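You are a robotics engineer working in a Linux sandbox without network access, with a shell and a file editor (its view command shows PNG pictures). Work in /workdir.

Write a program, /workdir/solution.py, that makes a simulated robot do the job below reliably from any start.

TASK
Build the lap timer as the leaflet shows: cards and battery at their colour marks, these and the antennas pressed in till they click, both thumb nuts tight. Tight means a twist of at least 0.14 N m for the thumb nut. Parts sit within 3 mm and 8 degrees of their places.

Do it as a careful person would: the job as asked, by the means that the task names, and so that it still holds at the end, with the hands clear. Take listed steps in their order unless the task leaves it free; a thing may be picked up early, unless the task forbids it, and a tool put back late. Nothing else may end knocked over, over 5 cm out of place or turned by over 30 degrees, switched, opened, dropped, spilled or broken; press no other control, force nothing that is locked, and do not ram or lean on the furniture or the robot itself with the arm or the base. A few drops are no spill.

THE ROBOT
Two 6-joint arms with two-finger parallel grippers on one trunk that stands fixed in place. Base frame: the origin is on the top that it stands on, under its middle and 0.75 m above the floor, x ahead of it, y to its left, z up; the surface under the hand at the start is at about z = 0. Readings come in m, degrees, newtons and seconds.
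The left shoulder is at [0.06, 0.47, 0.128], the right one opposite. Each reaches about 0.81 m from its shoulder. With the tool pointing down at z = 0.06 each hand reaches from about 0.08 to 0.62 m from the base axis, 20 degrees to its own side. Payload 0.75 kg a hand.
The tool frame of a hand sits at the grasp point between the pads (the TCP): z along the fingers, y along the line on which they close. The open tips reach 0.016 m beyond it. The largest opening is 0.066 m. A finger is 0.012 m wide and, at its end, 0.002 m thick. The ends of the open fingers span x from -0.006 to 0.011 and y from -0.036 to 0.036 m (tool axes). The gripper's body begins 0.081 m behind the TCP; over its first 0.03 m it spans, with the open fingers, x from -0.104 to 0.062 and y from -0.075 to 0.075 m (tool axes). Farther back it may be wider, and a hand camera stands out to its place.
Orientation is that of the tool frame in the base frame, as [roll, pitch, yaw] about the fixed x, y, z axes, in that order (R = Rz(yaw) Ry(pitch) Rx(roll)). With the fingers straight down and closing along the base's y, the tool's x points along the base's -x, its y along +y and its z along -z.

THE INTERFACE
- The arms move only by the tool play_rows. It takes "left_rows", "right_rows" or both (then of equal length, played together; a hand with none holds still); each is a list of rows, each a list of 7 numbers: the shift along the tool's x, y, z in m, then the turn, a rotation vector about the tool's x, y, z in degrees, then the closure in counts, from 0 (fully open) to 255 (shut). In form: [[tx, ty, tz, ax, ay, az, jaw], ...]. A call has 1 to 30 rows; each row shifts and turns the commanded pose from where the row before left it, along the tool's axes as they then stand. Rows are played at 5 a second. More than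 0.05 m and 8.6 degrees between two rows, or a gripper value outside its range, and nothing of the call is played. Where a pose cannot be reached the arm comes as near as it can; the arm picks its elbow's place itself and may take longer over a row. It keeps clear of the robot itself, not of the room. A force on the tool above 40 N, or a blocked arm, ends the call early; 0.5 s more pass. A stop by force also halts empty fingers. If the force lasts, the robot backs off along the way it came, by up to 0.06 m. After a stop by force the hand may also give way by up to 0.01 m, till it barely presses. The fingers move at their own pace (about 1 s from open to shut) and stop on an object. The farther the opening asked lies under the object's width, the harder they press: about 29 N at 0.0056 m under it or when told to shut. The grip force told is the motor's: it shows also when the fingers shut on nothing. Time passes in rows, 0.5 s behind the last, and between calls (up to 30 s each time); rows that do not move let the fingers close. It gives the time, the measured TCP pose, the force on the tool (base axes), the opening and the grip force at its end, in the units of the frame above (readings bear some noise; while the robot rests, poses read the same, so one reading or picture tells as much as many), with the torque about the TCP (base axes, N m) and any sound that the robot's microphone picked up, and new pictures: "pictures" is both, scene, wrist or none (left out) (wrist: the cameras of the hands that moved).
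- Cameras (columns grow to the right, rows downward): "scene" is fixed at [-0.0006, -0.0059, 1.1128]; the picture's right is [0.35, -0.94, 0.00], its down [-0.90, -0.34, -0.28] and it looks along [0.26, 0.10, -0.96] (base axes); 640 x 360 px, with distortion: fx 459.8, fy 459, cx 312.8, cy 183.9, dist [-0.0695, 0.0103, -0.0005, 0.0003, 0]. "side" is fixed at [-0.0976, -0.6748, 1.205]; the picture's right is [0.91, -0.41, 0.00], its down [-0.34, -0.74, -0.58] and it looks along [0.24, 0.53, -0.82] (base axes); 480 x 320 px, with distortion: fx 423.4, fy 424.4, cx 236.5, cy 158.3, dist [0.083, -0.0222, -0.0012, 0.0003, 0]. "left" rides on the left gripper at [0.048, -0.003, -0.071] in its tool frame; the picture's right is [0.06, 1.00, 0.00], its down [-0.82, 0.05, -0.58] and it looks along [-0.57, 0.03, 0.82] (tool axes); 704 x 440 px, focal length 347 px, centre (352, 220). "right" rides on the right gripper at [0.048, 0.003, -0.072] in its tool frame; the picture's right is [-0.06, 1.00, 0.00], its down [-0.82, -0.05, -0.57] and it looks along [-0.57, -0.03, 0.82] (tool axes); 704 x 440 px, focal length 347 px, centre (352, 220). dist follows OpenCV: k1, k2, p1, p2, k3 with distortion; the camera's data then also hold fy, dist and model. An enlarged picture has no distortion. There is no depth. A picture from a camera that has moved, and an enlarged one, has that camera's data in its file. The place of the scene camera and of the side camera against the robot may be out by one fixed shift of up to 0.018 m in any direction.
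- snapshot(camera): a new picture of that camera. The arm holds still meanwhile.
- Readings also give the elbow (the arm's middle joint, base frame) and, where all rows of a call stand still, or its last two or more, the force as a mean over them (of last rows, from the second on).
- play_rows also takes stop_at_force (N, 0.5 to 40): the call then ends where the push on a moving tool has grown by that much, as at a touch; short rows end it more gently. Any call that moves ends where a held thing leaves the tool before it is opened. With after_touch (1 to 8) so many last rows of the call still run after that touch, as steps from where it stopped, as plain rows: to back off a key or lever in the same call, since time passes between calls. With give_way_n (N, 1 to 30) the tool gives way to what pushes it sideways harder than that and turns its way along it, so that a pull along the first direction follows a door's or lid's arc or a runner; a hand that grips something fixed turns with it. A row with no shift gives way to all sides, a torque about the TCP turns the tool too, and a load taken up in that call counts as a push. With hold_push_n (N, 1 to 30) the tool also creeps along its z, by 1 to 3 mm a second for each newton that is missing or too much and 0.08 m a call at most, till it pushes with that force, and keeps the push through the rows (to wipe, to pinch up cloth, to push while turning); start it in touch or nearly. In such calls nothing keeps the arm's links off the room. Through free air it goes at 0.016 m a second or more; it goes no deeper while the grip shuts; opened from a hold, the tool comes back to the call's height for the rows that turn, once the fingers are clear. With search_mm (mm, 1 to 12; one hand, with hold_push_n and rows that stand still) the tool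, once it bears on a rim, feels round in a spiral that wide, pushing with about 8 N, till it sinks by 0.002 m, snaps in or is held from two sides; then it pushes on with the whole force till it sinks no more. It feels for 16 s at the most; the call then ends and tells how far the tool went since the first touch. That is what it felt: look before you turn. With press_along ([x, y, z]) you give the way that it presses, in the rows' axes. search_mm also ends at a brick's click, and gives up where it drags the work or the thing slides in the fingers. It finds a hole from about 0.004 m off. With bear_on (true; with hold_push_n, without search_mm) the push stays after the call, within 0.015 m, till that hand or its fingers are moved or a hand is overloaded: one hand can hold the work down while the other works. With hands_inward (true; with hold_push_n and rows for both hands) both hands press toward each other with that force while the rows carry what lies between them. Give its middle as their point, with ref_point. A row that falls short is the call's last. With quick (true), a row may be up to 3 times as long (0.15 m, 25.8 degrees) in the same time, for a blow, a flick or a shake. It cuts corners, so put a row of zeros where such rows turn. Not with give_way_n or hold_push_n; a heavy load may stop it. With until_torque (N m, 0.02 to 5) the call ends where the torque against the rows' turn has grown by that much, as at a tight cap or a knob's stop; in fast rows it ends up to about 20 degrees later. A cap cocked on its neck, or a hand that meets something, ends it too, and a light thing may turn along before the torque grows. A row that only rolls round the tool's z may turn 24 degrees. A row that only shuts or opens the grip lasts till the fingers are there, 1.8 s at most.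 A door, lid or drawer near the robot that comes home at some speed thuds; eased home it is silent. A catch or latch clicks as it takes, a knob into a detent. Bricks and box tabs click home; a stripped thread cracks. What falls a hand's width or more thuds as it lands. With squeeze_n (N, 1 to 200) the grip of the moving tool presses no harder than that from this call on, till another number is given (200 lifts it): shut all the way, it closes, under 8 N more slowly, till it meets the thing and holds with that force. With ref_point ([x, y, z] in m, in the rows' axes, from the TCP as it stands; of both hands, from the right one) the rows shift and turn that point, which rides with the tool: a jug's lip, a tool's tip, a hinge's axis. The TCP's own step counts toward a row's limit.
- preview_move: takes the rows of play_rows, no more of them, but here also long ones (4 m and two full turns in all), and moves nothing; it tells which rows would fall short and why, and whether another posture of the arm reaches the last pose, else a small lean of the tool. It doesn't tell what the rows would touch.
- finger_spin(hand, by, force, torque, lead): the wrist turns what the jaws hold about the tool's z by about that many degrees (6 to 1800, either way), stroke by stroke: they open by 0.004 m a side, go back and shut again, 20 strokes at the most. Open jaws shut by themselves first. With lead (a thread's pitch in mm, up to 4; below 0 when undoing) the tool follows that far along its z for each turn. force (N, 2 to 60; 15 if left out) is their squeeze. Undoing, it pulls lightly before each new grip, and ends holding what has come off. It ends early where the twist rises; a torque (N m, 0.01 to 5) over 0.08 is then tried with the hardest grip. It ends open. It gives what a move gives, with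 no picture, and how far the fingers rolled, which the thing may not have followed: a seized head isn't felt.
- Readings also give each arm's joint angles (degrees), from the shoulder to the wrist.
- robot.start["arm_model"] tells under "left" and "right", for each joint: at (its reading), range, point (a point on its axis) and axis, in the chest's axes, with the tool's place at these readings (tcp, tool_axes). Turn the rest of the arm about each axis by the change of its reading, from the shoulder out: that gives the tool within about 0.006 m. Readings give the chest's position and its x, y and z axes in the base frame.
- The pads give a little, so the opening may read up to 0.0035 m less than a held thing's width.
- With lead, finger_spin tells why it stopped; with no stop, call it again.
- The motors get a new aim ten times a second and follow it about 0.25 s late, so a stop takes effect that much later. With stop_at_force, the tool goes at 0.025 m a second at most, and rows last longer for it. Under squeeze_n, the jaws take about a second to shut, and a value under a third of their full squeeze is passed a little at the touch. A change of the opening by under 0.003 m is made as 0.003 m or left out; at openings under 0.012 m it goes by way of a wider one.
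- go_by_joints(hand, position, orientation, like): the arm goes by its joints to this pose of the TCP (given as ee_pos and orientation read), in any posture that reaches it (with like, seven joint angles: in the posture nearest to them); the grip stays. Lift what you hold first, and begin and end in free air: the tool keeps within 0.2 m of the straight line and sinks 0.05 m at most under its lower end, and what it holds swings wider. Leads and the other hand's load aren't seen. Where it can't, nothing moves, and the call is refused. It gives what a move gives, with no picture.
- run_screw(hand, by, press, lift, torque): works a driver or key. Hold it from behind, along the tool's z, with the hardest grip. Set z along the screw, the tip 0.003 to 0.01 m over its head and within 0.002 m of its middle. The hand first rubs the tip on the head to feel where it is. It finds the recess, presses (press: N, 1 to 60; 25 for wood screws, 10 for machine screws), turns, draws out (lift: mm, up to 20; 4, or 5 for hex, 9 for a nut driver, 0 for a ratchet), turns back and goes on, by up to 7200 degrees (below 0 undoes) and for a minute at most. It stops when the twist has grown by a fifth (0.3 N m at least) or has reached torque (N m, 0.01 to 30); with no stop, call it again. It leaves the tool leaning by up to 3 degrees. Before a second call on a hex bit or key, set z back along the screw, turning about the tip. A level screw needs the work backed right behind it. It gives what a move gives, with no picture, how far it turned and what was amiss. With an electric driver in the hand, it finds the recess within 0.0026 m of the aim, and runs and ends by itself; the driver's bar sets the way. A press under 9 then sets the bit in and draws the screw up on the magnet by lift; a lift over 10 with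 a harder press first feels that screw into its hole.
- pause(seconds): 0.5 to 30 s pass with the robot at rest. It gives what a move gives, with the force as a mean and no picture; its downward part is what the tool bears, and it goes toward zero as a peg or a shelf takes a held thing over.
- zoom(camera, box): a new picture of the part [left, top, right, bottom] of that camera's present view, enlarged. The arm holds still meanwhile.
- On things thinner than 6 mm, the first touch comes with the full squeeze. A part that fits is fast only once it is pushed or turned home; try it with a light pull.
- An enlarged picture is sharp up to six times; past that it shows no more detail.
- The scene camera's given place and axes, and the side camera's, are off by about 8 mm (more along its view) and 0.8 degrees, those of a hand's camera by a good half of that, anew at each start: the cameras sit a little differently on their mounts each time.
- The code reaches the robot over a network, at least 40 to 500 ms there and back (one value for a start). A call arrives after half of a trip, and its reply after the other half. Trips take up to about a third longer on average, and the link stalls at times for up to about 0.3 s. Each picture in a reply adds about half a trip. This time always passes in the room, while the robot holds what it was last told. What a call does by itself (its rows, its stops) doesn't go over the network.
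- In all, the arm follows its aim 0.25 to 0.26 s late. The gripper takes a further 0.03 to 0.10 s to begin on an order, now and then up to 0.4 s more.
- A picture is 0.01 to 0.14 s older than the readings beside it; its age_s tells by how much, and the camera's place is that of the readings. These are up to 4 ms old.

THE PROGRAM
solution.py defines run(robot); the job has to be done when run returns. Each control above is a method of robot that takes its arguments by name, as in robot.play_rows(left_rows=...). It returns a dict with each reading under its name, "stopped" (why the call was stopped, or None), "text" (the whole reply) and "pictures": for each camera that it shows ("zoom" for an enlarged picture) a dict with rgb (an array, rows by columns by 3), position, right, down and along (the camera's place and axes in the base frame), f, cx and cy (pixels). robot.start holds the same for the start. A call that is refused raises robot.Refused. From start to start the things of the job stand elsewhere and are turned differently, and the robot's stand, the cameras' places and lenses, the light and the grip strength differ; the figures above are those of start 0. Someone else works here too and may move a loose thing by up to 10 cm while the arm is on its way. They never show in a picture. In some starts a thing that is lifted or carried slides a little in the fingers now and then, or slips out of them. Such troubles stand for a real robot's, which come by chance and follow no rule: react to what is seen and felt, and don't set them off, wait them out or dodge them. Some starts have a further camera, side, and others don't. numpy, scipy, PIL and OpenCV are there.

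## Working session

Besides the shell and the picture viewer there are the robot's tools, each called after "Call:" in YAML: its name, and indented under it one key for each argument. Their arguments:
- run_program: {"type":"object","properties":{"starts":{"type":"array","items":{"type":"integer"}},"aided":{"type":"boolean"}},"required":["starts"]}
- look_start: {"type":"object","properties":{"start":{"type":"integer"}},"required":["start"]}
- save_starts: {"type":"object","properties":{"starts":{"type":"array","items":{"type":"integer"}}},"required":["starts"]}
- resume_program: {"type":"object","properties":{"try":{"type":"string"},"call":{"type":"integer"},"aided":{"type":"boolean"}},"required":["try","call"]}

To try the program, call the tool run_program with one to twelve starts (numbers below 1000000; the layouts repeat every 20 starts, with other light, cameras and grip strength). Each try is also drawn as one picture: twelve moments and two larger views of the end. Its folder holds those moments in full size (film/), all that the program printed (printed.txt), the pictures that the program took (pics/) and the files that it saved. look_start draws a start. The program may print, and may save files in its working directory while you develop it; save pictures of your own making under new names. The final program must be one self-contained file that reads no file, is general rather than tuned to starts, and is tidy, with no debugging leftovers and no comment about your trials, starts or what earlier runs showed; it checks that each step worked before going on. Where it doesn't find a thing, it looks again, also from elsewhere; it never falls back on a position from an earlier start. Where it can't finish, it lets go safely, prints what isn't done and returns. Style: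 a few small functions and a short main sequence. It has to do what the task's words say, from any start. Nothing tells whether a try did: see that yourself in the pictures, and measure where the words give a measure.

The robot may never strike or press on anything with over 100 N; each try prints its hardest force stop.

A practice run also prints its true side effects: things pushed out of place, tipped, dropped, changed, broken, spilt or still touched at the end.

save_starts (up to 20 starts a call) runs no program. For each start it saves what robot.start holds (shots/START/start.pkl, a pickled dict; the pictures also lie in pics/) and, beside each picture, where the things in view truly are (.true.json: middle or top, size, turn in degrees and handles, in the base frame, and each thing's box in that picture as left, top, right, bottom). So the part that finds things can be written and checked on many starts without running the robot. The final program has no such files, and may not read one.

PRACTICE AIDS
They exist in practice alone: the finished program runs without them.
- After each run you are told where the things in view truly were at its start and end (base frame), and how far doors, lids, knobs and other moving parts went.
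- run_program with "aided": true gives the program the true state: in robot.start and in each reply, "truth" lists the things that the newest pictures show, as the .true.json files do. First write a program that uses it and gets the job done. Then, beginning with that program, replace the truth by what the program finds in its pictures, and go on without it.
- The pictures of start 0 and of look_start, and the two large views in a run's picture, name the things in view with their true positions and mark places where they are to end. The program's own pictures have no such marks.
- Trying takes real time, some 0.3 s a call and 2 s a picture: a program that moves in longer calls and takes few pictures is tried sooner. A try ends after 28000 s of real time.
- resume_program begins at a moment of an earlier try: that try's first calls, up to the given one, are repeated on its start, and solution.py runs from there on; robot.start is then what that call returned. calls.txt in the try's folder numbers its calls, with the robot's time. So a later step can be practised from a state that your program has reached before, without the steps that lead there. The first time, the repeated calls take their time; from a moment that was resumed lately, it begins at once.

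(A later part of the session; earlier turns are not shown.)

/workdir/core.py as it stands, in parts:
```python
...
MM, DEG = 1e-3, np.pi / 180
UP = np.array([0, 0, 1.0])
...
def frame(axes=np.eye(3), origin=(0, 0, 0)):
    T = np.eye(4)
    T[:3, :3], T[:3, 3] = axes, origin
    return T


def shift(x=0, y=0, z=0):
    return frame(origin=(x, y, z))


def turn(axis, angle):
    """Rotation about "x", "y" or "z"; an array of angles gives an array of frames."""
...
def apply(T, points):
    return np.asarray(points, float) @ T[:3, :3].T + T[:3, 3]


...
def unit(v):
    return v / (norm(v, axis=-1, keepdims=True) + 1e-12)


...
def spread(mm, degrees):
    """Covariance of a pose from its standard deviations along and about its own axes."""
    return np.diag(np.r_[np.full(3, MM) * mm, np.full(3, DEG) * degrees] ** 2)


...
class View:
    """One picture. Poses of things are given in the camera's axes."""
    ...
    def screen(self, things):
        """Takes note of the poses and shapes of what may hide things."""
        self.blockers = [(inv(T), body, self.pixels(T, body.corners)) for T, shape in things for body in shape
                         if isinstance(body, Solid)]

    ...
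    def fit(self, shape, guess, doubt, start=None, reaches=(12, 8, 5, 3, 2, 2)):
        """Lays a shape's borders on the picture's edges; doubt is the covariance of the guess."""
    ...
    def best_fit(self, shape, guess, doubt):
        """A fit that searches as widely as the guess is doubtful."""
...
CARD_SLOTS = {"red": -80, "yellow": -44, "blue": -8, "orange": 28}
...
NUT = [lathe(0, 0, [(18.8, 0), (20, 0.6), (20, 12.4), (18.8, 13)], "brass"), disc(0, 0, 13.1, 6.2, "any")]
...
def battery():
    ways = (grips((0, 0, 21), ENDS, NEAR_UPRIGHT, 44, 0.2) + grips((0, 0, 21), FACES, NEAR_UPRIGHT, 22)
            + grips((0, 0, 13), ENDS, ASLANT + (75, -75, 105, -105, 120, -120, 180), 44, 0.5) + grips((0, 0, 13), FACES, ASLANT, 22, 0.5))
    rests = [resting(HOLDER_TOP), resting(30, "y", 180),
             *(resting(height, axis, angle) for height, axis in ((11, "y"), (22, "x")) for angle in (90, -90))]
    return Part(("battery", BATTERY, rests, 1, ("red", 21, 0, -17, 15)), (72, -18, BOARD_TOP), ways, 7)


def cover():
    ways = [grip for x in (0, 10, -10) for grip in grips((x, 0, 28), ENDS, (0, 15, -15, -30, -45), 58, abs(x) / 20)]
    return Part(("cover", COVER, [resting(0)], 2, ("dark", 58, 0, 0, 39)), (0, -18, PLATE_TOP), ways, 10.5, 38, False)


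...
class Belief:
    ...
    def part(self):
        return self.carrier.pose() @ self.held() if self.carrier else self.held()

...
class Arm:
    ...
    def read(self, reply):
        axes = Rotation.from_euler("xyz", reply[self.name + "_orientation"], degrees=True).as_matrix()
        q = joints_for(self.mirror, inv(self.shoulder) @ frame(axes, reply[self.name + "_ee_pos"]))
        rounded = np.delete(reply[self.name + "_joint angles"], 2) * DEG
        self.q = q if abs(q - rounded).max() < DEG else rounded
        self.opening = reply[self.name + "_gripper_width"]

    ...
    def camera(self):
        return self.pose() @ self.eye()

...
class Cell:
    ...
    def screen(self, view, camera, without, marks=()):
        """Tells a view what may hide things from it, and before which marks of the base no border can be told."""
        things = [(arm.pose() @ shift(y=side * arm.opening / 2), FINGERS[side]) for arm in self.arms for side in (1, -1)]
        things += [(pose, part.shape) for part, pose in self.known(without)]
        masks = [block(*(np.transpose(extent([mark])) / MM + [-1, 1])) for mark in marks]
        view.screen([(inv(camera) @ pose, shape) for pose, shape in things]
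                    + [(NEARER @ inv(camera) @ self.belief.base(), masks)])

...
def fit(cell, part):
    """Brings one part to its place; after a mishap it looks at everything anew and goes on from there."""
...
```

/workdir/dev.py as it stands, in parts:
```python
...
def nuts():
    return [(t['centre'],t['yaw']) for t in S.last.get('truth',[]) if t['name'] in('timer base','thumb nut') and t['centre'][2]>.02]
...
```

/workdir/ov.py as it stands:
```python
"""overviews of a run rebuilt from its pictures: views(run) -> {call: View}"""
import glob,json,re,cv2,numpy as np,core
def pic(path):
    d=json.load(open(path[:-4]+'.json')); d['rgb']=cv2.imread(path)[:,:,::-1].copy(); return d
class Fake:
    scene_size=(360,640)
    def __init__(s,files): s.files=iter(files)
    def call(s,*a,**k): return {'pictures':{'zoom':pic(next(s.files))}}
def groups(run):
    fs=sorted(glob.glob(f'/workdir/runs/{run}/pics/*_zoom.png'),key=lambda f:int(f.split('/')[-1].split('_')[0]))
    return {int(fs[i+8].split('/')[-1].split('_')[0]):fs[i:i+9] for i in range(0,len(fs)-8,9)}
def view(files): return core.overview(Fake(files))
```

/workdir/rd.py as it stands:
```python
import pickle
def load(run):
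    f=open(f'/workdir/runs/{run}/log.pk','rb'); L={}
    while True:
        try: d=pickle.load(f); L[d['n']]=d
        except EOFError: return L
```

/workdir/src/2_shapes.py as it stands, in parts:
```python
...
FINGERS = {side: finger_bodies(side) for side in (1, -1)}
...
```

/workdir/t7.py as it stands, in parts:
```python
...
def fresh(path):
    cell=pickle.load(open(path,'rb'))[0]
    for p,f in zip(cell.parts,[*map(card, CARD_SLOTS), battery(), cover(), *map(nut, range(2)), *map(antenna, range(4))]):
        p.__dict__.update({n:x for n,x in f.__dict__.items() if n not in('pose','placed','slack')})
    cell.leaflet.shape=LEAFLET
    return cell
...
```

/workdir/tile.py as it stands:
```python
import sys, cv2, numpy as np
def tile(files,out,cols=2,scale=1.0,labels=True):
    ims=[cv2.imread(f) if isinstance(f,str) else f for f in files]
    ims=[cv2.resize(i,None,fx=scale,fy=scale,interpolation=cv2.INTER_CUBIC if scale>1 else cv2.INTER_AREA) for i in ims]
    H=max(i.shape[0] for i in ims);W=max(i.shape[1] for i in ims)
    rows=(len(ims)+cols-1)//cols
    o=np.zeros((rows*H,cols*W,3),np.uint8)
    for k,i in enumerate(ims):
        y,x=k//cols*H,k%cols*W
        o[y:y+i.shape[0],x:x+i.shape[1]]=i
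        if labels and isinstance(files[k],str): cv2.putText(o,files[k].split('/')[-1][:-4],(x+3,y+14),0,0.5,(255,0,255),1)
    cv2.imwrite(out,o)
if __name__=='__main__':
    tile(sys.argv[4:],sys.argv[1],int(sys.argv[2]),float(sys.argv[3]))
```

View /workdir/v/a.png

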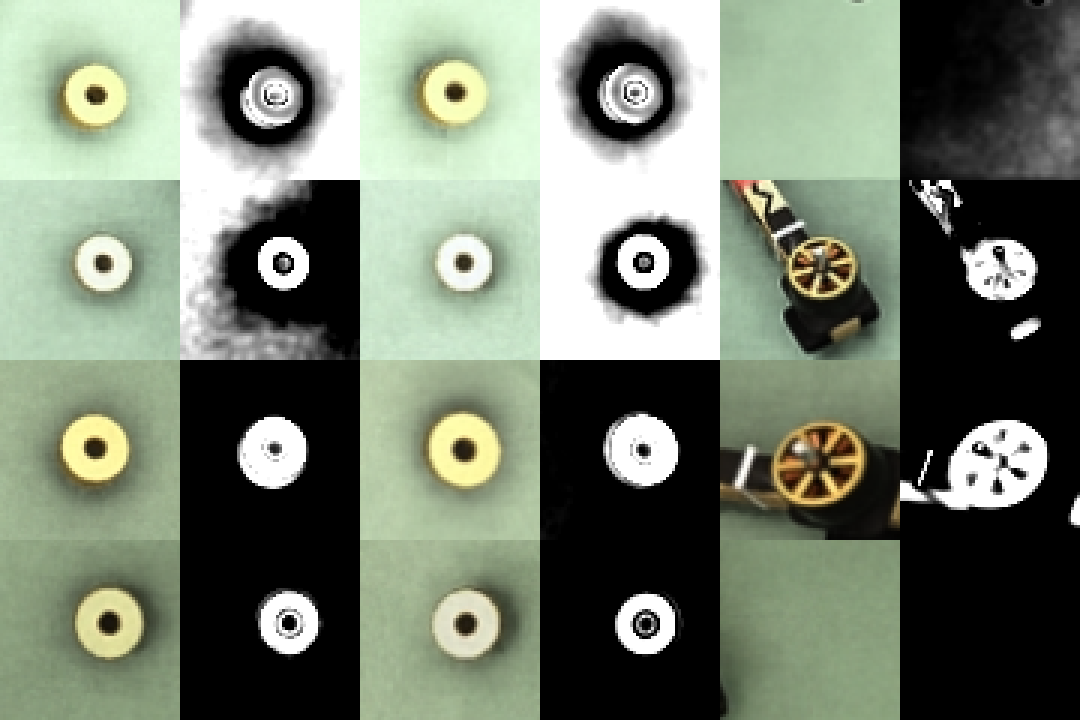

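```bash
cd /workdir && cat > tn.py <<'E'
"""true nut pose against the stud around each nut press"""
import sys,glob,numpy as np
from rd import load
from core import *
def show(run,n0,n1,hand='right'):
    L=load(run)
    for n in range(n0,n1):
        d=L[n]; tr=d.get('truth',[]); bb=[t for t in tr if t['name']=='timer base']; cs=[t for t in tr if t['name']=='thumb nut']
        if hand+'_ee_pos' not in d: continue
        s=''
        if bb and cs:
            c=min(cs,key=lambda t:norm(np.array(t['centre'])-d[hand+'_ee_pos'])); B=shift(*bb[0]['centre'][:2])@turn('z',bb[0]['yaw']*DEG)
            p=apply(inv(B),c['centre'])/MM; t=apply(inv(B),d[hand+'_ee_pos'])/MM; o=[112*np.sign(p[0]),-18,61.5]
            s='nut %.0f %.0f z%.0f'%tuple(p-o)+f" tilt {c['tilt']}"+' tcp %.1f %.1f %.1f'%tuple(t-o)
        print(n,d['call'][:2],'P' if d['kw'].get('pictures') else '',s,'F',d[hand+'_contact_force'],'w',d[hand+'_gripper_width'])
if __name__=='__main__': show(sys.argv[1],int(sys.argv[2]),int(sys.argv[3]),*sys.argv[4:])
E
sed -n '/^ 354 .*TAKE/,/^ 396 /p' runs/031_start230/log.txt | cut -c1-150; python3 tn.py 031_start230 377 396; sed -n '/^ 508 .*TAKE/,/^ 550 /p' runs/031_start233/log.txt | cut -c1-150;  python3 tn.py 031_start233 531 550
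```

```text
 354 t482 TAKE thumb nut 1 right w20 tilt15 at 38.6 -319.5 -0.0
 358    see part 76/83   4.7 -0.5 -4.5 0.9 -3.2 0.3 | res 2.3 -0.1 -4.3 0.9 -3.1 0.1
 361    land -0.1 -1.5 -0.7
 362    see part 73/95   2.0 0.1 -3.2 1.6 -2.7 -0.4 | res 1.8 -0.0 -2.9 1.5 -2.5 -0.1
 365    land 0.1 -0.4 -0.3
 366    shut 18.5
 368 t529 INSERT 
 371    see cover 91/96   0.5 -0.2 0.3 0.1 -0.0 -0.0 | res 0.1 -0.1 0.3 0.1 -0.0 -0.0
 371    see base 125/128   -0.1 0.2 0.3 0.0 -0.0 0.1 | res -0.0 -0.0 0.2 0.0 -0.0 0.0
 373    see part 66/76   3.0 -0.1 -3.2 -0.1 1.4 -0.3 | res 2.2 -0.1 -2.8 -0.1 1.4 -0.3
 377    land -1.7 0.6 -0.3
 381    land 0.6 -0.5 0.1
 385    land 0.9 0.2 0.1
 389    land -0.8 0.2 -0.4
 390    press 4 0.7 -0.4 5.0 tilt 0.2 F -3.1 -6.2 7.3
 395    see part 65/66  J1 -23.0 -2.3 -11.2 -0.4 3.2 1.1 | res 1.7 -0.0 -2.6 -0.1 1.2 0.1
 395    released 15.4 -22.2 -5.1 tilt 2.1
 395 FAILED the thumb nut 1 is not in its place
 395 t558 STAND_BACK 
 398 t562 SURVEY
 409    see base 585/619   -0.8 0.4 -2.4 -0.5 0.3 0.2 | res -0.4 0.0 -1.9 -0.3 0.2 0.0
 441   base 211.8 -84.0 -160.3 | le_(392,-164) th(229,-222) an(275,-403) an(290,-449) an(260,-357) an(245,-312) missing ['thumb nut 2']
 441 t644 TAKE thumb nut 1 right w20 tilt0 at 228.8 -222.1 -0.0
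 445    see part 75/79   2.4 0.7 -5.8 1.4 -2.6 -0.4 | res 1.6 -0.1 -5.6 1.4 -2.5 -0.1
 448    land -1.8 0.4 -0.5
 449    see part 80/90   2.2 -0.2 -5.4 1.7 0.7 1.1 | res 1.9 -0.1 -5.2 1.6 0.7 0.4
 452    land 1.2 -0.5 -0.6
 456    land 0.1 0.5 0.5
 457    shut 18.7
 459 t663 INSERT 
 462    see part 64/77   1.5 -0.1 -2.2 0.6 -0.5 0.0 | res 1.0 -0.0 -2.1 0.6 -0.2 0.0
 462    see cover 300/378   -0.5 0.8 0.2 0.0 0.1 -0.2 | res -0.3 0.2 0.3 0.0 0.1 -0.1
 462    see base 48/48   -0.3 -0.4 0.2 0.0 -0.0 0.2 | res -0.2 -0.1 0.2 0.0 -0.0 0.1
 466    land -0.9 0.9 0.2
 470    land -0.3 0.0 0.4
 474    land 0.8 -0.6 0.1
 475    press 4 0.2 0.2 3.2 tilt 0.2 F 1.3 1.7 5.7
 480    see part 75/87   1.2 -0.2 -2.7 -1.4 -2.1 -1.2 | res 0.6 -0.0 -1.9 -1.1 -1.6 -0.9
 480    released 0.7 -0.0 2.4 tilt 0.8
 480 t684 CHECKPOINT n6
 480 t684 TIGHTEN 
 484    see part 88/94   1.3 0.6 -0.9 2.7 -3.8 -0.1 | res 0.3 0.1 -0.7 2.6 -3.7 -0.1
 484    nut 1.0 0.5 2.8 tilt 0.1 [([0.213, -0.084, 0.031], -161.0), ([0.312, -0.029, 0.066], -179.0), ([0.289, -0.013, 0.062], -82.0)]
 487    land 0.0 0.7 2.0
 491    land 6.8 -4.3 14.8
 493    shut 0.0
 493 FAILED the fingers missed the thumb nut 1
 493 t696 STAND_BACK 
 496 t699 SURVEY
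 507    see base 589/648   -0.2 -0.4 -0.2 -0.2 0.2 0.0 | res -0.0 -0.0 -0.1 -0.2 0.2 0.0
 543   base 212.3 -83.7 -160.3 | le_(393,-164) an(275,-403) an(290,-449) an(260,-357) an(245,-312) missing ['thumb nut 2']
 543 t793 CHECKPOINT n6
 543 t793 TIGHTEN 
 549    see part 83/94   1.7 1.3 -1.0 3.3 -3.3 -0.2 | res 0.3 0.1 -0.8 3.2 -3.3 -0.2
 549    nut 1.4 1.2 2.9 tilt 0.1 [([0.213, -0.084, 0.031], -161.0), ([0.312, -0.029, 0.066], -179.0), ([0.288, -0.012, 0.062], -82.0)]
 552    land -1.3 1.4 2.6
 556    land 0.7 -1.1 -1.9
 560    land -0.3 -0.4 -0.6
 562    shut 18.4
 563    twist Tz 0.11 w 0.0185 29.0 nut at 5.4 -3.2 13.3
 566   stroke 0.08 turned 320 of 320 False
 568    see part 63/89  J0 -1.1 3.7 0.5 -2.1 -1.7 0.1 | res -0.1 0.0 0.3 -2.1 -1.7 0.1
 568    nut 0.5 4.9 3.0 tilt 0.1 [([0.213, -0.086, 0.031], -162.0), ([0.313, -0.034, 0.066], -141.0), ([0.289, -0.015, 0.062], -84.0)]
 572    land -1.3 1.1 1.1
 576    land -0.0 -0.0 -0.5
 578    shut 18.5
 579    twist Tz 0.07 w 0.0185 28.7 nut at 4.0 -1.7 14.2
 582   stroke 0.08 turned 319 of 320 False
 584    see part 72/97  J0 -0.3 2.5 -0.2 -0.7 -1.2 0.1 | res 0.0 0.0 -0.1 -0.7 -1.2 0.1
 584    nut 0.2 7.3 3.0 tilt 0.1 [([0.213, -0.088, 0.031], -163.0), ([0.314, -0.036, 0.065], -100.0), ([0.29, -0.017, 0.062], -85.0)]
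 587    land -1.6 1.5 0.3
 591    land 0.9 -0.2 0.3
 593    shut 18.5
 594    twist Tz 0.11 w 0.0185 28.8 nut at 1.3 -0.5 14.1
 597   stroke 0.08 turned 319 of 320 False
 599    see part 70/94  J0 -0.1 0.7 -0.7 0.3 -1.0 -0.2 | res 0.2 0.1 -0.6 0.3 -0.9 -0.2
 599    nut -0.1 8.0 2.8 tilt 0.2 [([0.213, -0.088, 0.031], -163.0), ([0.314, -0.037, 0.064], -58.0), ([0.29, -0.016, 0.062], -86.0)]
 602    land -1.6 0.7 0.1
 606    land 0.1 0.5 0.4
 608    shut 18.4
 609    twist Tz 0.08 w 0.0184 29.0 nut at 0.7 -0.1 15.2
 612   stroke 0.08 turned 319 of 320 False
 614    see part 69/94  J0 0.1 0.0 -0.7 0.1 -0.6 -0.6 | res 0.2 0.1 -0.5 0.1 -0.5 -0.6
 614    nut -0.3 7.9 2.6 tilt 0.2 [([0.213, -0.088, 0.031], -163.0), ([0.314, -0.037, 0.064], -16.0), ([0.29, -0.016, 0.062], -86.0)]
 617    land -0.8 1.2 0.2
 621    land 0.1 0.3 0.1
 623    shut 18.5
 624    twist Tz 0.05 w 0.0185 28.5 nut at 0.5 0.0 15.2
 627   stroke 0.08 turned 320 of 320 False
 629    see part 69/93  J0 0.1 -0.2 -1.0 -0.5 -0.4 0.5 | res 0.3 0.1 -0.8 -0.5 -0.4 0.5
 629    nut -0.5 7.6 2.4 tilt 0.2 [([0.213, -0.088, 0.031], -163.0), ([0.314, -0.037, 0.063], 24.0), ([0.29, -0.016, 0.062], -86.0)]
 632    land -1.2 0.8 -0.1
 636    land 0.3 0.3 0.4
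 638    shut 18.5
 639    twist Tz 0.1 w 0.0185 29.1 nut at 0.6 -0.1 15.6
 642   stroke 0.08 turned 319 of 320 False
 644    see part 72/95   0.4 0.4 -1.5 -0.7 -1.3 0.1 | res 0.5 0.2 -1.2 -0.7 -1.3 0.1
 644    nut -0.5 7.9 2.0 tilt 0.2 [([0.213, -0.088, 0.031], -163.0), ([0.314, -0.037, 0.062], 65.0), ([0.29, -0.016, 0.062], -87.0)]
 647    land -1.4 1.1 0.4
 651    land -0.5 -0.1 -0.1
 653    shut 18.9
 654    twist Tz 0.09 w 0.0189 29.5 nut at 0.8 0.1 15.6
 657   stroke 0.08 turned 320 of 320 False
 659    see part 60/64   0.6 0.5 -2.4 -0.5 1.3 -0.5 | res 0.7 0.3 -2.0 -0.5 1.2 -0.5
 659    nut -0.6 8.1 1.6 tilt 0.2 [([0.213, -0.088, 0.031], -163.0), ([0.314, -0.037, 0.061], 105.0), ([0.29, -0.016, 0.062], -87.0)]
 663    land -0.5 0.6 0.5
 665    shut 18.9
 666    twist Tz -0.19 w 0.0185 28.7 nut at -0.4 -0.5 16.3
 666   ! play_rows stopped in row 3 (right hand): the torque grew by the amount asked; the commanded pose is now the measured one 
 669   stroke 0.08 turned 39 of 320 True
 671    see part 74/95   0.2 0.0 -1.5 -0.6 1.6 0.6 | res 0.4 0.1 -1.1 -0.6 1.5 0.6
 671    nut -0.9 7.9 1.2 tilt 0.1 [([0.213, -0.088, 0.031], -163.0), ([0.314, -0.037, 0.061], 83.0), ([0.29, -0.016, 0.062], -86.0)]
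 674    land -1.6 1.5 0.2
 678    land 0.3 -0.5 0.1
 680    shut 18.5
 681    twist Tz -0.19 w 0.0185 28.8 nut at 4.1 -0.2 17.3
 681   ! play_rows stopped in row 4 (right hand): the torque grew by the amount asked; the commanded pose is now the measured one 
 684   stroke 0.145 turned 12 of 40 True
 686    see part 63/67   0.8 0.3 -1.8 -0.5 1.6 -0.7 | res 0.6 0.2 -1.5 -0.5 1.6 -0.7
 686    nut -0.7 8.0 0.9 tilt 0.1 [([0.213, -0.088, 0.031], -163.0), ([0.314, -0.037, 0.061], 76.0), ([0.29, -0.016, 0.062], -86.0)]
 690    land -1.2 0.3 0.6
 694    land 0.2 0.7 -0.2
 696    shut 18.5
 697    twist Tz 0.23 w 0.0189 29.1 nut at 4.7 -0.6 17.0
 700   stroke 0.25 turned 39 of 40 False
 702    see part 68/70   0.4 0.1 -1.2 -0.3 1.6 -0.1 | res 0.4 0.1 -1.0 -0.3 1.6 -0.1
 702    nut -0.6 8.1 0.6 tilt 0.1 [([0.213, -0.088, 0.031], -163.0), ([0.314, -0.037, 0.061], 72.0), ([0.29, -0.016, 0.062], -86.0)]
 705    land -1.1 0.3 0.1
 709    land -0.3 0.5 -0.3
 711    shut 18.7
 712    twist Tz 0.21 w 0.0189 29.0 nut at 5.6 -0.4 17.3
 715   stroke 0.25 turned 39 of 40 False
 717    see part 65/67   0.5 0.2 -1.2 0.1 1.7 0.3 | res 0.4 0.1 -1.0 0.1 1.7 0.3
 717    nut -0.5 8.1 0.4 tilt 0.0 [([0.213, -0.088, 0.031], -163.0), ([0.314, -0.037, 0.061], 68.0), ([0.29, -0.016, 0.062], -86.0)]
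 721    land -0.7 0.6 0.6
 723    shut 18.5
 724    twist Tz 0.22 w 0.0189 28.9 nut at 6.3 -0.4 17.6
 727   stroke 0.25 turned 39 of 40 False
 727 t1032 CHECKPOINT 7
 727 FAILED the thumb nut 2 is not to be seen
 727 t1032 STAND_BACK 
 730 t1035 SURVEY
 741    see base 611/648   -0.3 0.2 -1.6 -0.2 0.1 0.0 | res -0.3 0.0 -1.4 -0.1 0.1 0.0
 754   base 213.0 -87.7 -162.3 | le_(393,-164) th(205,568) an(275,-403) an(290,-449) an(260,-357) an(246,-312) missing []
 754 t1092 TAKE thumb nut 2 left w20 tilt15 at 204.6 568.2 -0.0
 757    see part 31/83 BAD J0 -0.5 16.7 1.3 -1.4 -1.3 -0.5 | res -0.5 16.7 1.3 -1.4 -1.3 -0.5
 757 FAILED the thumb nut 2 is not where it was
 757 t1097 STAND_BACK 
 760 t1100 SURVEY
 770    see base 608/648   -0.4 -0.0 -1.5 -0.1 0.1 0.0 | res -0.3 0.0 -1.3 -0.1 0.1 0.0
 783   base 213.0 -87.7 -162.3 | le_(393,-164) th(203,570) an(275,-403) an(290,-449) an(260,-358) an(246,-312) missing []
 783 t1155 TAKE thumb nut 2 left w20 tilt45 at 203.4 569.8 0.0
 786    see part 34/80 BAD J1 10.7 -0.9 -1.8 1.1 2.6 0.4 | res 10.7 -0.9 -1.8 1.1 2.6 0.4
 786 FAILED the thumb nut 2 is not where it was
 786 t1159 STAND_BACK 
 789 t1162 SURVEY
 799    see base 612/648   -0.3 0.0 -1.4 -0.1 0.1 -0.0 | res -0.3 0.0 -1.2 -0.1 0.1 -0.0
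 833   base 213.0 -87.7 -162.3 | le_(393,-164) an(275,-403) an(290,-449) an(260,-358) an(246,-312) missing ['thumb nut 2']
 833 FAILED the thumb nut 2 is not to be seen
 833 t1253 STAND_BACK 
 833 t1253 SURVEY
 842    see base 616/648   -0.3 0.0 -1.2 -0.1 0.1 0.0 | res -0.2 0.0 -1.0 -0.1 0.1 0.0
 876   base 213.0 -87.7 -162.3 | le_(393,-164) an(275,-403) an(290,-449) an(260,-358) an(246,-312) missing ['thumb nut 2']
 876 FAILED the thumb nut 2 is not to be seen
 876 t1346 STAND_BACK 
 876 t1346 SURVEY
 885    see base 609/648   -0.2 0.0 -1.1 -0.1 0.1 -0.0 | res -0.2 0.0 -1.0 -0.1 0.1 -0.0
 905   base 213.0 -87.7 -162.3 | le_(393,-164) th(213,561) an(290,-449) an(275,-403) an(260,-358) an(246,-312) missing []
 905 t1409 TAKE thumb nut 2 left w20 tilt30 at 213.2 561.4 0.0
 908    see part 30/81 BAD J0 0.6 0.6 1.0 0.2 -0.2 -0.2 | res 0.6 0.6 1.0 0.2 -0.2 -0.2
 908 FAILED the thumb nut 2 is not where it was
 908 t1412 STAND_BACK 
 911 t1415 SURVEY
 921    see base 612/648   -0.2 -0.0 -1.0 -0.1 0.1 -0.0 | res -0.2 0.0 -0.9 -0.1 0.1 -0.0
 953   base 213.0 -87.7 -162.3 | le_(393,-164) an(275,-403) an(290,-449) an(260,-358) an(246,-312) missing ['thumb nut 2']
 953 FAILED the thumb nut 2 is not to be seen
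 953 t1502 STAND_BACK 
 953 t1502 SURVEY
 962    see base 608/648   -0.2 0.0 -1.0 -0.1 0.1 0.0 | res -0.2 0.0 -0.9 -0.1 0.1 0.0
 996   base 213.0 -87.7 -162.3 | le_(393,-164) an(276,-404) an(290,-449) an(261,-358) an(246,-312) missing ['thumb nut 2']
 996 FAILED the thumb nut 2 is not to be seen
 996 t1595 GIVE_UP 
 996 t1595 STAND_BACK 
 996 t1595 END
377 go  nut 3 -5 z14 tilt 0 tcp 2.2 1.3 24.9 F [1.0, 1.1, 2.4] w 0.0185
378 go  nut 2 -3 z28 tilt 0 tcp 1.5 2.9 37.7 F [-0.2, -0.3, -5.1] w 0.0185
379 go  nut -5 3 z30 tilt 0 tcp -5.9 9.1 39.6 F [3.2, 7.7, -0.9] w 0.0185
380 go  nut 1 -3 z28 tilt 0 tcp -0.0 2.9 39.0 F [0.4, 1.7, 1.7] w 0.0185
381 go  nut 1 -3 z14 tilt 0 tcp 0.4 3.1 25.3 F [0.9, 0.3, 2.2] w 0.0185
382 go  nut 1 -2 z28 tilt 0 tcp 0.1 3.6 37.4 F [0.5, 0.3, -4.0] w 0.0185
383 go  nut -5 3 z28 tilt 1 tcp -5.6 9.3 38.8 F [5.7, 10.4, 0.7] w 0.0185
384 go  nut 1 -3 z28 tilt 0 tcp 0.1 3.6 37.9 F [0.4, 1.7, 1.6] w 0.0185
385 go  nut 1 -4 z14 tilt 0 tcp -0.1 2.6 25.3 F [1.7, 0.8, 3.0] w 0.0185
386 go  nut 1 -3 z20 tilt 0 tcp -0.0 3.2 30.3 F [0.0, 0.4, -4.2] w 0.0185
387 go  nut -5 3 z20 tilt 1 tcp -5.4 9.4 30.7 F [5.8, 10.6, -0.1] w 0.0185
388 go  nut 2 -4 z18 tilt 0 tcp 0.9 2.3 28.5 F [2.6, 6.0, 1.1] w 0.0185
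389 go  nut 2 -4 z8 tilt 0 tcp 1.5 2.0 17.8 F [0.3, 0.7, 4.3] w 0.0185
390 pl  nut 2 -4 z8 tilt 0 tcp 1.5 2.1 17.7 F [-3.1, -6.2, 7.3] w 0.0185
391 go  nut 2 -6 z6 tilt 10 tcp 2.1 0.6 16.0 F [-0.1, 1.6, 9.8] w 0.0185
392 go  nut 2 -6 z6 tilt 11 tcp 2.2 0.8 16.0 F [-1.5, -3.5, -1.5] w 0.0185
393 pl  nut 15 -24 z0 tilt 180 tcp 2.5 1.2 16.2 F [-2.1, -4.1, -1.4] w 0.0366
394 go  nut 15 -24 z0 tilt 180 tcp 5.6 -3.1 47.9 F [-0.8, 0.7, -3.7] w 0.0366
395 pl P nut 15 -24 z0 tilt 180 tcp 5.7 -3.2 49.0 F [0.2, -0.2, -2.9] w 0.0366
 508 t741 TAKE thumb nut 2 right w20 tilt0 at 61.2 -196.9 -0.0
 514    see part 76/77   5.2 1.1 -5.8 0.6 -2.5 -0.0 | res 1.7 -0.1 -5.6 0.5 -2.4 -0.0
 518    land -0.2 -0.2 -0.0
 519    see part 83/88   1.7 0.0 -3.8 0.8 -2.7 -0.7 | res 1.4 -0.0 -3.7 0.7 -2.6 -0.2
 522    land -0.5 -0.3 -1.0
 523    shut 18.9
 525 t762 INSERT 
 531    see part 71/80   1.3 -0.1 -3.3 1.0 -3.8 -0.4 | res 1.1 -0.1 -2.4 1.0 -3.3 -0.4
 531    see cover 56/63  J1 2.7 -3.9 -0.3 0.0 -0.1 2.0 | res -0.2 -0.0 -0.3 0.0 -0.0 0.0
 531    see base 92/92   -0.8 -0.9 -0.6 -0.0 -0.0 0.2 | res -0.5 0.0 -0.6 0.0 -0.0 0.0
 535    land -0.9 0.1 0.4
 539    land -0.3 -0.1 -0.2
 543    land -1.6 0.3 0.1
 544    press 4 1.6 -0.3 5.4 tilt 0.1 F 1.0 3.0 10.9
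 549    see part 18/87 BAD J0 -0.8 1.9 -1.1 -1.7 -2.4 0.0 | res -0.8 1.9 -1.1 -1.7 -2.4 0.0
 549 FAILED the thumb nut 2 is not where it was
 549 t793 STAND_BACK 
 552 t796 SURVEY
 563    see base 638/650   -3.7 0.4 -10.4 -0.9 0.7 0.1 | res -1.7 0.1 -7.2 -0.3 0.3 0.0
 563   base 205.5 12.4 181.6 | le_(409,-122) th(38,60) an(261,-273) an(256,-177) an(258,-225) an(253,-130) missing []
 563 FAILED no hand can take the thumb nut 2 to its place
 563 t800 STAND_BACK 
 563 t800 SURVEY
 572    see base 639/650   -1.9 0.0 -7.4 -0.5 0.4 -0.0 | res -1.4 0.1 -5.7 -0.2 0.2 -0.0
 572   base 205.5 12.3 181.6 | le_(411,-124) th(38,60) an(253,-130) an(261,-274) an(258,-226) an(256,-178) missing []
 572 FAILED no hand can take the thumb nut 2 to its place
 572 t800 STAND_BACK 
 572 t800 SURVEY
 581    see base 636/650   -1.4 0.0 -5.8 -0.3 0.3 -0.0 | res -1.1 0.1 -4.7 -0.2 0.2 -0.0
 581   base 205.4 12.3 181.6 | le_(411,-124) th(38,60) an(261,-274) an(259,-226) an(256,-178) an(253,-130) missing []
 581 FAILED no hand can take the thumb nut 2 to its place
 581 t800 STAND_BACK 
 581 t800 SURVEY
 590    see base 636/650   -1.2 0.0 -4.8 -0.2 0.2 -0.0 | res -0.9 0.1 -4.0 -0.2 0.2 -0.0
 590   base 205.4 12.3 181.6 | le_(411,-125) th(38,60) an(262,-274) an(256,-178) an(253,-130) an(259,-226) missing []
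 590 FAILED no hand can take the thumb nut 2 to its place
 590 t800 STAND_BACK 
 590 t800 SURVEY
 599    see base 635/650   -1.0 0.0 -4.0 -0.2 0.2 -0.0 | res -0.8 0.1 -3.5 -0.1 0.1 -0.0
 599   base 205.4 12.2 181.6 | le_(411,-125) th(38,60) an(262,-275) an(253,-130) an(259,-227) an(256,-178) missing []
 599 FAILED no hand can take the thumb nut 2 to its place
 599 t800 STAND_BACK 
 599 t800 SURVEY
 608    see base 636/650   -0.8 0.1 -3.5 -0.2 0.2 -0.0 | res -0.7 0.1 -3.1 -0.1 0.1 -0.0
 608   base 205.4 12.2 181.6 | le_(411,-125) th(37,60) an(253,-131) an(262,-275) an(259,-227) an(256,-179) missing []
 608 FAILED no hand can take the thumb nut 2 to its place
 608 t800 STAND_BACK 
 608 t800 SURVEY
 617    see base 635/650   -0.7 0.0 -3.1 -0.2 0.1 0.0 | res -0.6 0.1 -2.8 -0.1 0.1 0.0
 617   base 205.4 12.2 181.6 | le_(411,-125) th(37,59) an(262,-275) an(259,-227) an(256,-179) an(253,-131) missing []
 617 FAILED no hand can take the thumb nut 2 to its place
 617 t800 GIVE_UP 
 617 t800 STAND_BACK 
 617 t800 END
531 pl P nut 4 -2 z36 tilt 0 tcp -8.8 10.2 43.4 F [0.2, 0.5, 2.3] w 0.0189
532 go  nut 1 -2 z32 tilt 1 tcp -11.1 9.7 39.3 F [-0.4, 1.8, 2.1] w 0.0189
533 go  nut -7 0 z30 tilt 1 tcp -19.7 12.1 37.0 F [-0.6, -6.1, -1.4] w 0.0189
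534 go  nut 2 -2 z30 tilt 1 tcp -10.4 10.1 36.7 F [0.0, 2.4, 2.6] w 0.0189
535 go  nut 2 -2 z16 tilt 1 tcp -10.1 9.8 22.7 F [0.5, 0.8, 3.0] w 0.0189
536 go  nut 3 -2 z26 tilt 1 tcp -10.0 10.0 34.4 F [-0.3, -0.3, -3.8] w 0.0189
537 go  nut -8 -2 z28 tilt 1 tcp -19.8 10.2 35.9 F [0.5, 11.3, 0.1] w 0.0189
538 go  nut 1 -1 z28 tilt 1 tcp -10.9 10.5 35.3 F [0.3, -3.6, 1.5] w 0.0189
539 go  nut 2 -2 z14 tilt 1 tcp -10.7 10.0 22.1 F [0.1, 1.0, 2.3] w 0.0189
540 go  nut 2 -2 z20 tilt 1 tcp -10.4 10.1 27.6 F [0.0, -1.4, -3.2] w 0.0189
541 go  nut -8 -2 z20 tilt 1 tcp -20.6 10.0 28.4 F [0.1, 11.4, 0.2] w 0.0189
542 go  nut 2 -3 z20 tilt 1 tcp -10.6 9.4 26.8 F [1.2, 4.6, 2.9] w 0.0189
543 go  nut 3 -2 z8 tilt 1 tcp -9.4 9.7 15.4 F [1.0, 1.5, 2.2] w 0.0189
544 pl  nut 3 -2 z8 tilt 1 tcp -9.4 9.7 15.2 F [1.0, 3.0, 10.9] w 0.0189
545 go  nut 4 -3 z8 tilt 5 tcp -8.9 9.2 14.3 F [0.4, 0.5, 12.3] w 0.0189
546 go  nut 4 -4 z6 tilt 9 tcp -8.6 8.5 13.6 F [0.0, 1.9, 0.4] w 0.0189
547 pl  nut 54 -35 z-54 tilt 0 tcp -8.1 9.6 13.7 F [0.0, -2.8, -1.6] w 0.0359
548 go  nut 54 -35 z-54 tilt 0 tcp -7.9 9.6 46.2 F [-0.3, -1.0, -3.8] w 0.0359
549 pl P nut 54 -35 z-54 tilt 0 tcp -7.9 9.6 46.7 F [0.4, -0.9, -3.0] w 0.0359
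```

```bash
cd /workdir
python3 tile.py v/a.png 2 0.6 runs/031_start230/d0362_part.jpg runs/031_start230/d0373_part.jpg runs/031_start230/d0371_base.jpg runs/031_start233/d0531_part.jpg runs/031_start233/d0531_cover.jpg runs/031_start233/d0519_part.jpg
```

```text
(no output)
```

View /workdir/v/a.png

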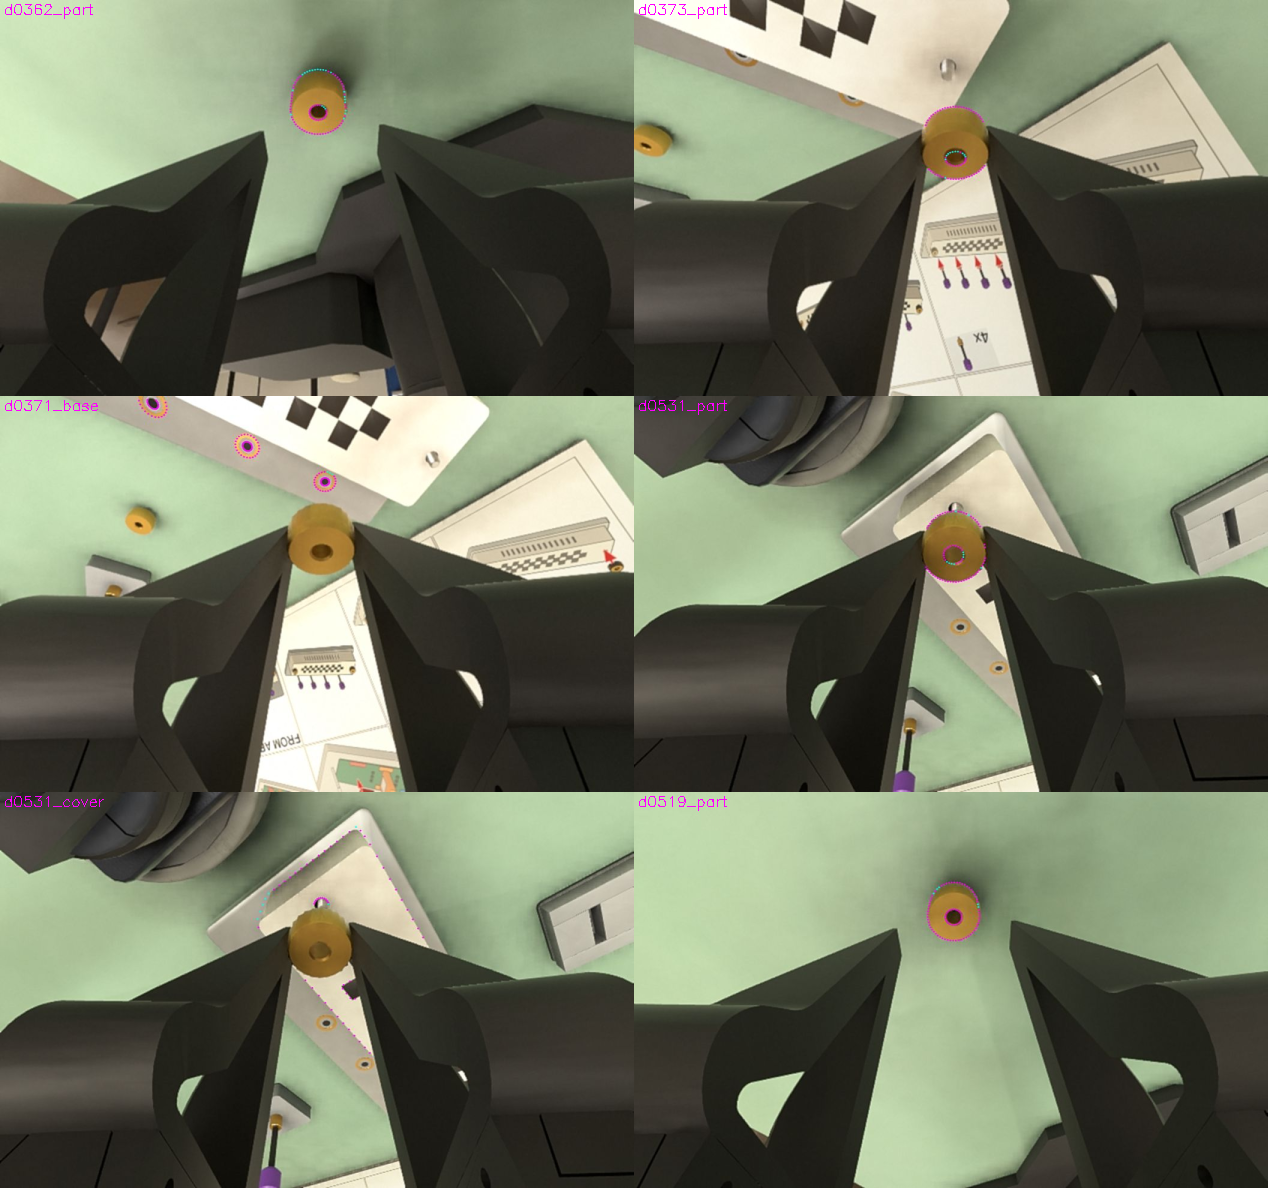

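```bash
cd /workdir && cat > te.py <<'E'
"""true minus believed offset of the held part at the last hover landing of each first probe; in the hand's heading axes"""
import sys,glob,collections,numpy as np
from rd import load
from core import *
np.set_printoptions(precision=1,suppress=True,linewidth=170)
P={p.name:p for p in [*map(card, CARD_SLOTS), battery(), cover(), *map(nut, range(2)), *map(antenna, range(4))]}
MID={'card':11.5,'battery':11.5,'cover':19.5,'nut':6.5,'antenna':29}
S=collections.defaultdict(list)
for d in sorted(sum((glob.glob(f'runs/{r}*') for r in sys.argv[2:]),[])):
    L=load(d[5:]); lands=[]; first=False
    for l in open(d+'/log.txt'):
        w=l.split()
        if 'TAKE' in l: name=' '.join(w[3:[i for i,x in enumerate(w) if x in('left','right')][0]]); desc=w[w.index('at')-2:w.index('at')]
        elif 'INSERT' in l: first=True
        elif len(w)>1 and w[1]=='land': lands.append(w)
        elif len(w)>2 and w[1]=='press' and first:
            first=False; part=P[name]; kind=[k for k in MID if k in name][0]; w0=lands[-2]; r=L[int(w0[0])]; hand=r['kw'].get('hand') or list(r['kw'])[0][:-5]
            tr=r.get('truth',[]); b=[t for t in tr if t['name']=='timer base']; cs=[t for t in tr if kind in t['name'] and 'holder' not in t['name']]
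            if not b or not cs: continue
            B=shift(*b[0]['centre'][:2])@turn('z',b[0]['yaw']*DEG); want=(B@part.seat)[:3,3]/MM+np.array(w0[2:5],float)+[0,0,part.rim/MM+5+MID[kind]]
            c=min(cs,key=lambda t:norm(np.array(t['centre'])/MM-want)); e=np.array(c['centre'])/MM-want
            if norm(e)>15: continue
            R=Rotation.from_euler('xyz',r[hand+'_orientation'],degrees=True).as_matrix(); y=unit(R[:,1]*[1,1,0]); x=np.cross(y,-UP)
            ang=np.degrees(np.arctan2(R[:,2]@x,-R[2,2]))
            S[kind].append((e@x,e@y,e[2],ang,c['tilt'],d[-3:],w[0],desc[0],w[5]))
for k,v in S.items():
    a=np.array([x[:3] for x in v]); print(k,len(v),'mean',a.mean(0),'sd',a.std(0))
    if k in sys.argv[1]:
        for x in sorted(v,key=lambda x:x[3]): print('   %5.1f %5.1f %5.1f ang %3.0f tilt %d'%x[:5],*x[5:])
E
python3 te.py nut 028 031; grep -h -A3 '"thumb nut"' shots/0/pics/000_scene.true.json | head -5 | cut -c1-400; python3 -c "
import json
for t in json.load(open('shots/0/pics/000_scene.true.json'))['things']: print(t['name'],t.get('size'))" | sort -u
```

```text
card 84 mean [-0.3  0.  -0. ] sd [1.  0.9 1.3]
battery 18 mean [ 0.1 -0.1  0.5] sd [0.8 0.5 0.5]
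cover 18 mean [-0.2 -0.1  0.1] sd [0.7 1.  0.4]
nut 31 mean [ 1.4 -0.3  0.7] sd [1.1 0.8 2.6]
     1.7  -0.3 -13.0 ang -19 tilt 0 214 610 w20 5.1
     4.4   0.5   1.9 ang -14 tilt 0 230 390 w20 5.0
     0.8  -1.2   0.6 ang  -4 tilt 1 229 379 w20 3.9
     1.3  -0.7   0.1 ang  -4 tilt 1 209 534 w20 4.5
     1.6  -1.2   1.2 ang  -3 tilt 1 226 640 w20 3.6
     2.3   0.1   1.4 ang  -2 tilt 0 205 373 w20 3.3
     1.2  -0.1   1.0 ang  -2 tilt 1 224 396 w20 3.2
     1.5  -0.1   1.4 ang  -2 tilt 1 213 337 w20 3.1
     0.6   1.0   0.2 ang  -1 tilt 1 228 360 w20 4.8
     1.1  -0.1   0.2 ang  -1 tilt 0 202 601 w20 5.9
     1.7  -1.1   1.6 ang  -1 tilt 0 230 475 w20 3.2
     1.4  -1.3   2.1 ang  -1 tilt 2 202 352 w20 5.8
     2.2   1.2   2.2 ang  -0 tilt 1 233 544 w20 5.4
     2.7  -0.5   0.7 ang   0 tilt 1 224 633 w20 3.9
     2.7   0.3   1.0 ang   0 tilt 1 239 572 w20 4.1
     0.7  -0.0   0.7 ang   0 tilt 1 231 429 w20 3.8
     0.2  -0.3   0.3 ang   1 tilt 0 203 783 w20 3.7
     2.6   0.2   2.4 ang   1 tilt 1 219 577 w20 3.0
     0.5  -0.6  -0.1 ang   1 tilt 1 203 516 w20 4.7
     2.9  -1.4   0.6 ang   2 tilt 1 232 1494 w20 4.4
     0.3  -1.6   1.3 ang   4 tilt 2 201 882 w20 3.5
    -0.3  -0.5   0.4 ang   4 tilt 2 201 652 w20 4.1
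     2.6   0.7   1.3 ang   5 tilt 2 205 610 w20 3.2
     1.9  -0.5   2.4 ang  13 tilt 0 233 339 w20 2.2
    -0.1   1.4   1.7 ang  14 tilt 1 228 587 w20 3.0
     0.9  -1.0   1.1 ang  15 tilt 0 213 584 w20 2.9
    -0.4   1.1   1.6 ang  15 tilt 0 231 616 w20 3.0
     1.8  -0.4   1.8 ang  18 tilt 0 226 376 w20 2.9
    -0.9  -1.0   1.0 ang  28 tilt 0 229 628 w20 4.1
     1.6  -0.9   1.0 ang  28 tilt 0 232 1696 w20 3.2
     0.9  -0.4   1.7 ang  30 tilt 3 239 376 w20 3.4
antenna 48 mean [ 0.6 -0.2  0.5] sd [0.9 0.8 0.8]
{"time_s": 0.0, "things": [{"name": "timer base", "centre": [0.346, 0.02, 0.031], "size": [0.256, 0.112, 0.062], "yaw": -90.0, "tilt": 0, "foot_top_z": [0.0, 0.063], "box": [296, 149, 405, 221]}, {"name": "timer cover", "centre": [0.461, 0.395, 0.02], "size": [0.244, 0.058, 0.039], "yaw": 115.0, "tilt": 0, "foot_top_z": [0.0, 0.039], "box": [182, 82, 248, 113]}, {"name": "receiver card", "centre":
antenna [0.018, 0.018, 0.074]
antenna holder [0.19, 0.05, 0.014]
card holder [0.2, 0.05, 0.014]
leaflet [0.42, 0.193, 0.265]
receiver card [0.034, 0.009, 0.037]
thumb nut [0.02, 0.02, 0.013]
timer base [0.256, 0.112, 0.062]
timer battery [0.044, 0.022, 0.037]
timer cover [0.244, 0.058, 0.039]
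```

```bash
cd /workdir && cat >> ov.py <<'E'
def files(run,L):
    """call number -> picture file"""
    fs=sorted([f for f in glob.glob(f'/workdir/runs/{run}/pics/*.png') if not f.split('/')[-1].startswith('000_')],key=lambda f:int(f.split('/')[-1].split('_')[0]))
    ns=[n for n in L if L[n]['call']=='zoom' or L[n]['kw'].get('pictures')]
    assert len(ns)==len(fs),(len(ns),len(fs)); return dict(zip(ns,fs))
E
cat > t9.py <<'E'
"""collect take views of nuts: (view, pose before camera)"""
import t7,ov,sys
from t7 import *
out=[]
for d in sorted(glob.glob('runs/028*')+glob.glob('runs/031*')):
    run=d[5:]; L=load(run)
    try: F=ov.files(run,L)
    except AssertionError as e: print(run,e); continue
    ph=None
    for l in open(d+'/log.txt'):
        w=l.split()
        if 'CHECKPOINT' in l and w[-1] in '67': cell=fresh(f'{d}/ck_{w[-1]}.pk')
        if 'TAKE' in l: ph='nut' in l and w[6]=='right'; at=np.array(w[-3:],float)*MM
        elif 'INSERT' in l or 'FAILED' in l: ph=None
        elif ph and len(w)>3 and w[1]=='see' and w[2]=='part' and 'BAD' not in l:
            arm=cell.arms[1]; arm.read(L[int(w[0])]); v=View(ov.pic(F[int(w[0])])); cam=arm.camera()
            cell.screen(v,cam,None); v.blockers=[b for b in v.blockers if any(b[1] is s for f in FINGERS.values() for s in f)]
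            y=unit(cam[:3,0]*[1,1,0]); P=frame(np.c_[np.cross(y,UP),y,UP],at)
            f=v.best_fit(NUT,inv(cam)@P,spread([6,6,.1],.05)); f=v.fit(NUT,f.pose,spread([2,2,.01],.01))
            v.maps={}; v.image=np.float16(v.image); out.append((run,w[0],v,f.pose,f.share))
pickle.dump(out,open('v/nuts.pk','wb')); print(len(out),np.sort([o[4] for o in out]))
E
python3 t9.py; grep -n "def lathe" -A14 src/2_shapes.py; grep -n "def disc" -A8 src/2_shapes.py
```

```text
97 [0.31 0.31 0.42 0.42 0.42 0.42 0.44 0.44 0.45 0.45 0.45 0.46 0.47 0.47 0.47 0.47 0.47 0.47 0.48 0.49 0.49 0.49 0.49 0.49 0.49 0.5  0.5  0.5  0.51 0.51 0.51 0.51 0.51
 0.52 0.52 0.53 0.53 0.53 0.53 0.53 0.54 0.54 0.54 0.54 0.55 0.56 0.56 0.57 0.57 0.57 0.57 0.57 0.58 0.58 0.58 0.58 0.58 0.59 0.59 0.59 0.6  0.6  0.6  0.6  0.6  0.6
 0.61 0.61 0.61 0.61 0.62 0.62 0.62 0.63 0.63 0.63 0.64 0.64 0.64 0.65 0.65 0.65 0.65 0.65 0.66 0.66 0.66 0.67 0.67 0.68 0.68 0.7  0.71 0.71 0.71 0.77 0.81]
55:def lathe(x, y, profile, colour=None):
56-    """A round body from (diameter, height) pairs."""
57-    ring = turn("z", np.arange(24) * np.pi / 12)[:, :3, 0]
58-    return Solid(np.vstack([ring * d / 2 + [x, y, z] for d, z in profile]), colour)
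59-
60-
61-def extent(shape):
62-    corners = np.vstack([piece.corners if isinstance(piece, Solid) else piece.points for piece in shape])
63-    return corners.min(0), corners.max(0)
64-
65-
66-def finger_edges(opening):
67-    """The straight borders of both fingers as the hand's camera sees them, in tool axes."""
68-    edges = []
69-    for side in (1, -1):
43:def disc(x, y, z, diameter, colour):
44-    outward = turn("z", np.arange(24) * np.pi / 12)[:, :3, 0]
45-    return Outline(outward * diameter / 2 + [x, y, z], outward, colour)
46-
47-
48-def block(xs, ys, zs, colour=None, rounding=0.0):
49-    low, high = np.array([xs, ys, zs], float).T
50-    signs = np.array(list(itertools.product((-1, 1), repeat=3)))[:, None]
51-    bulges = unit(np.array(list(itertools.product((0, 1), repeat=3)))[1:])
```

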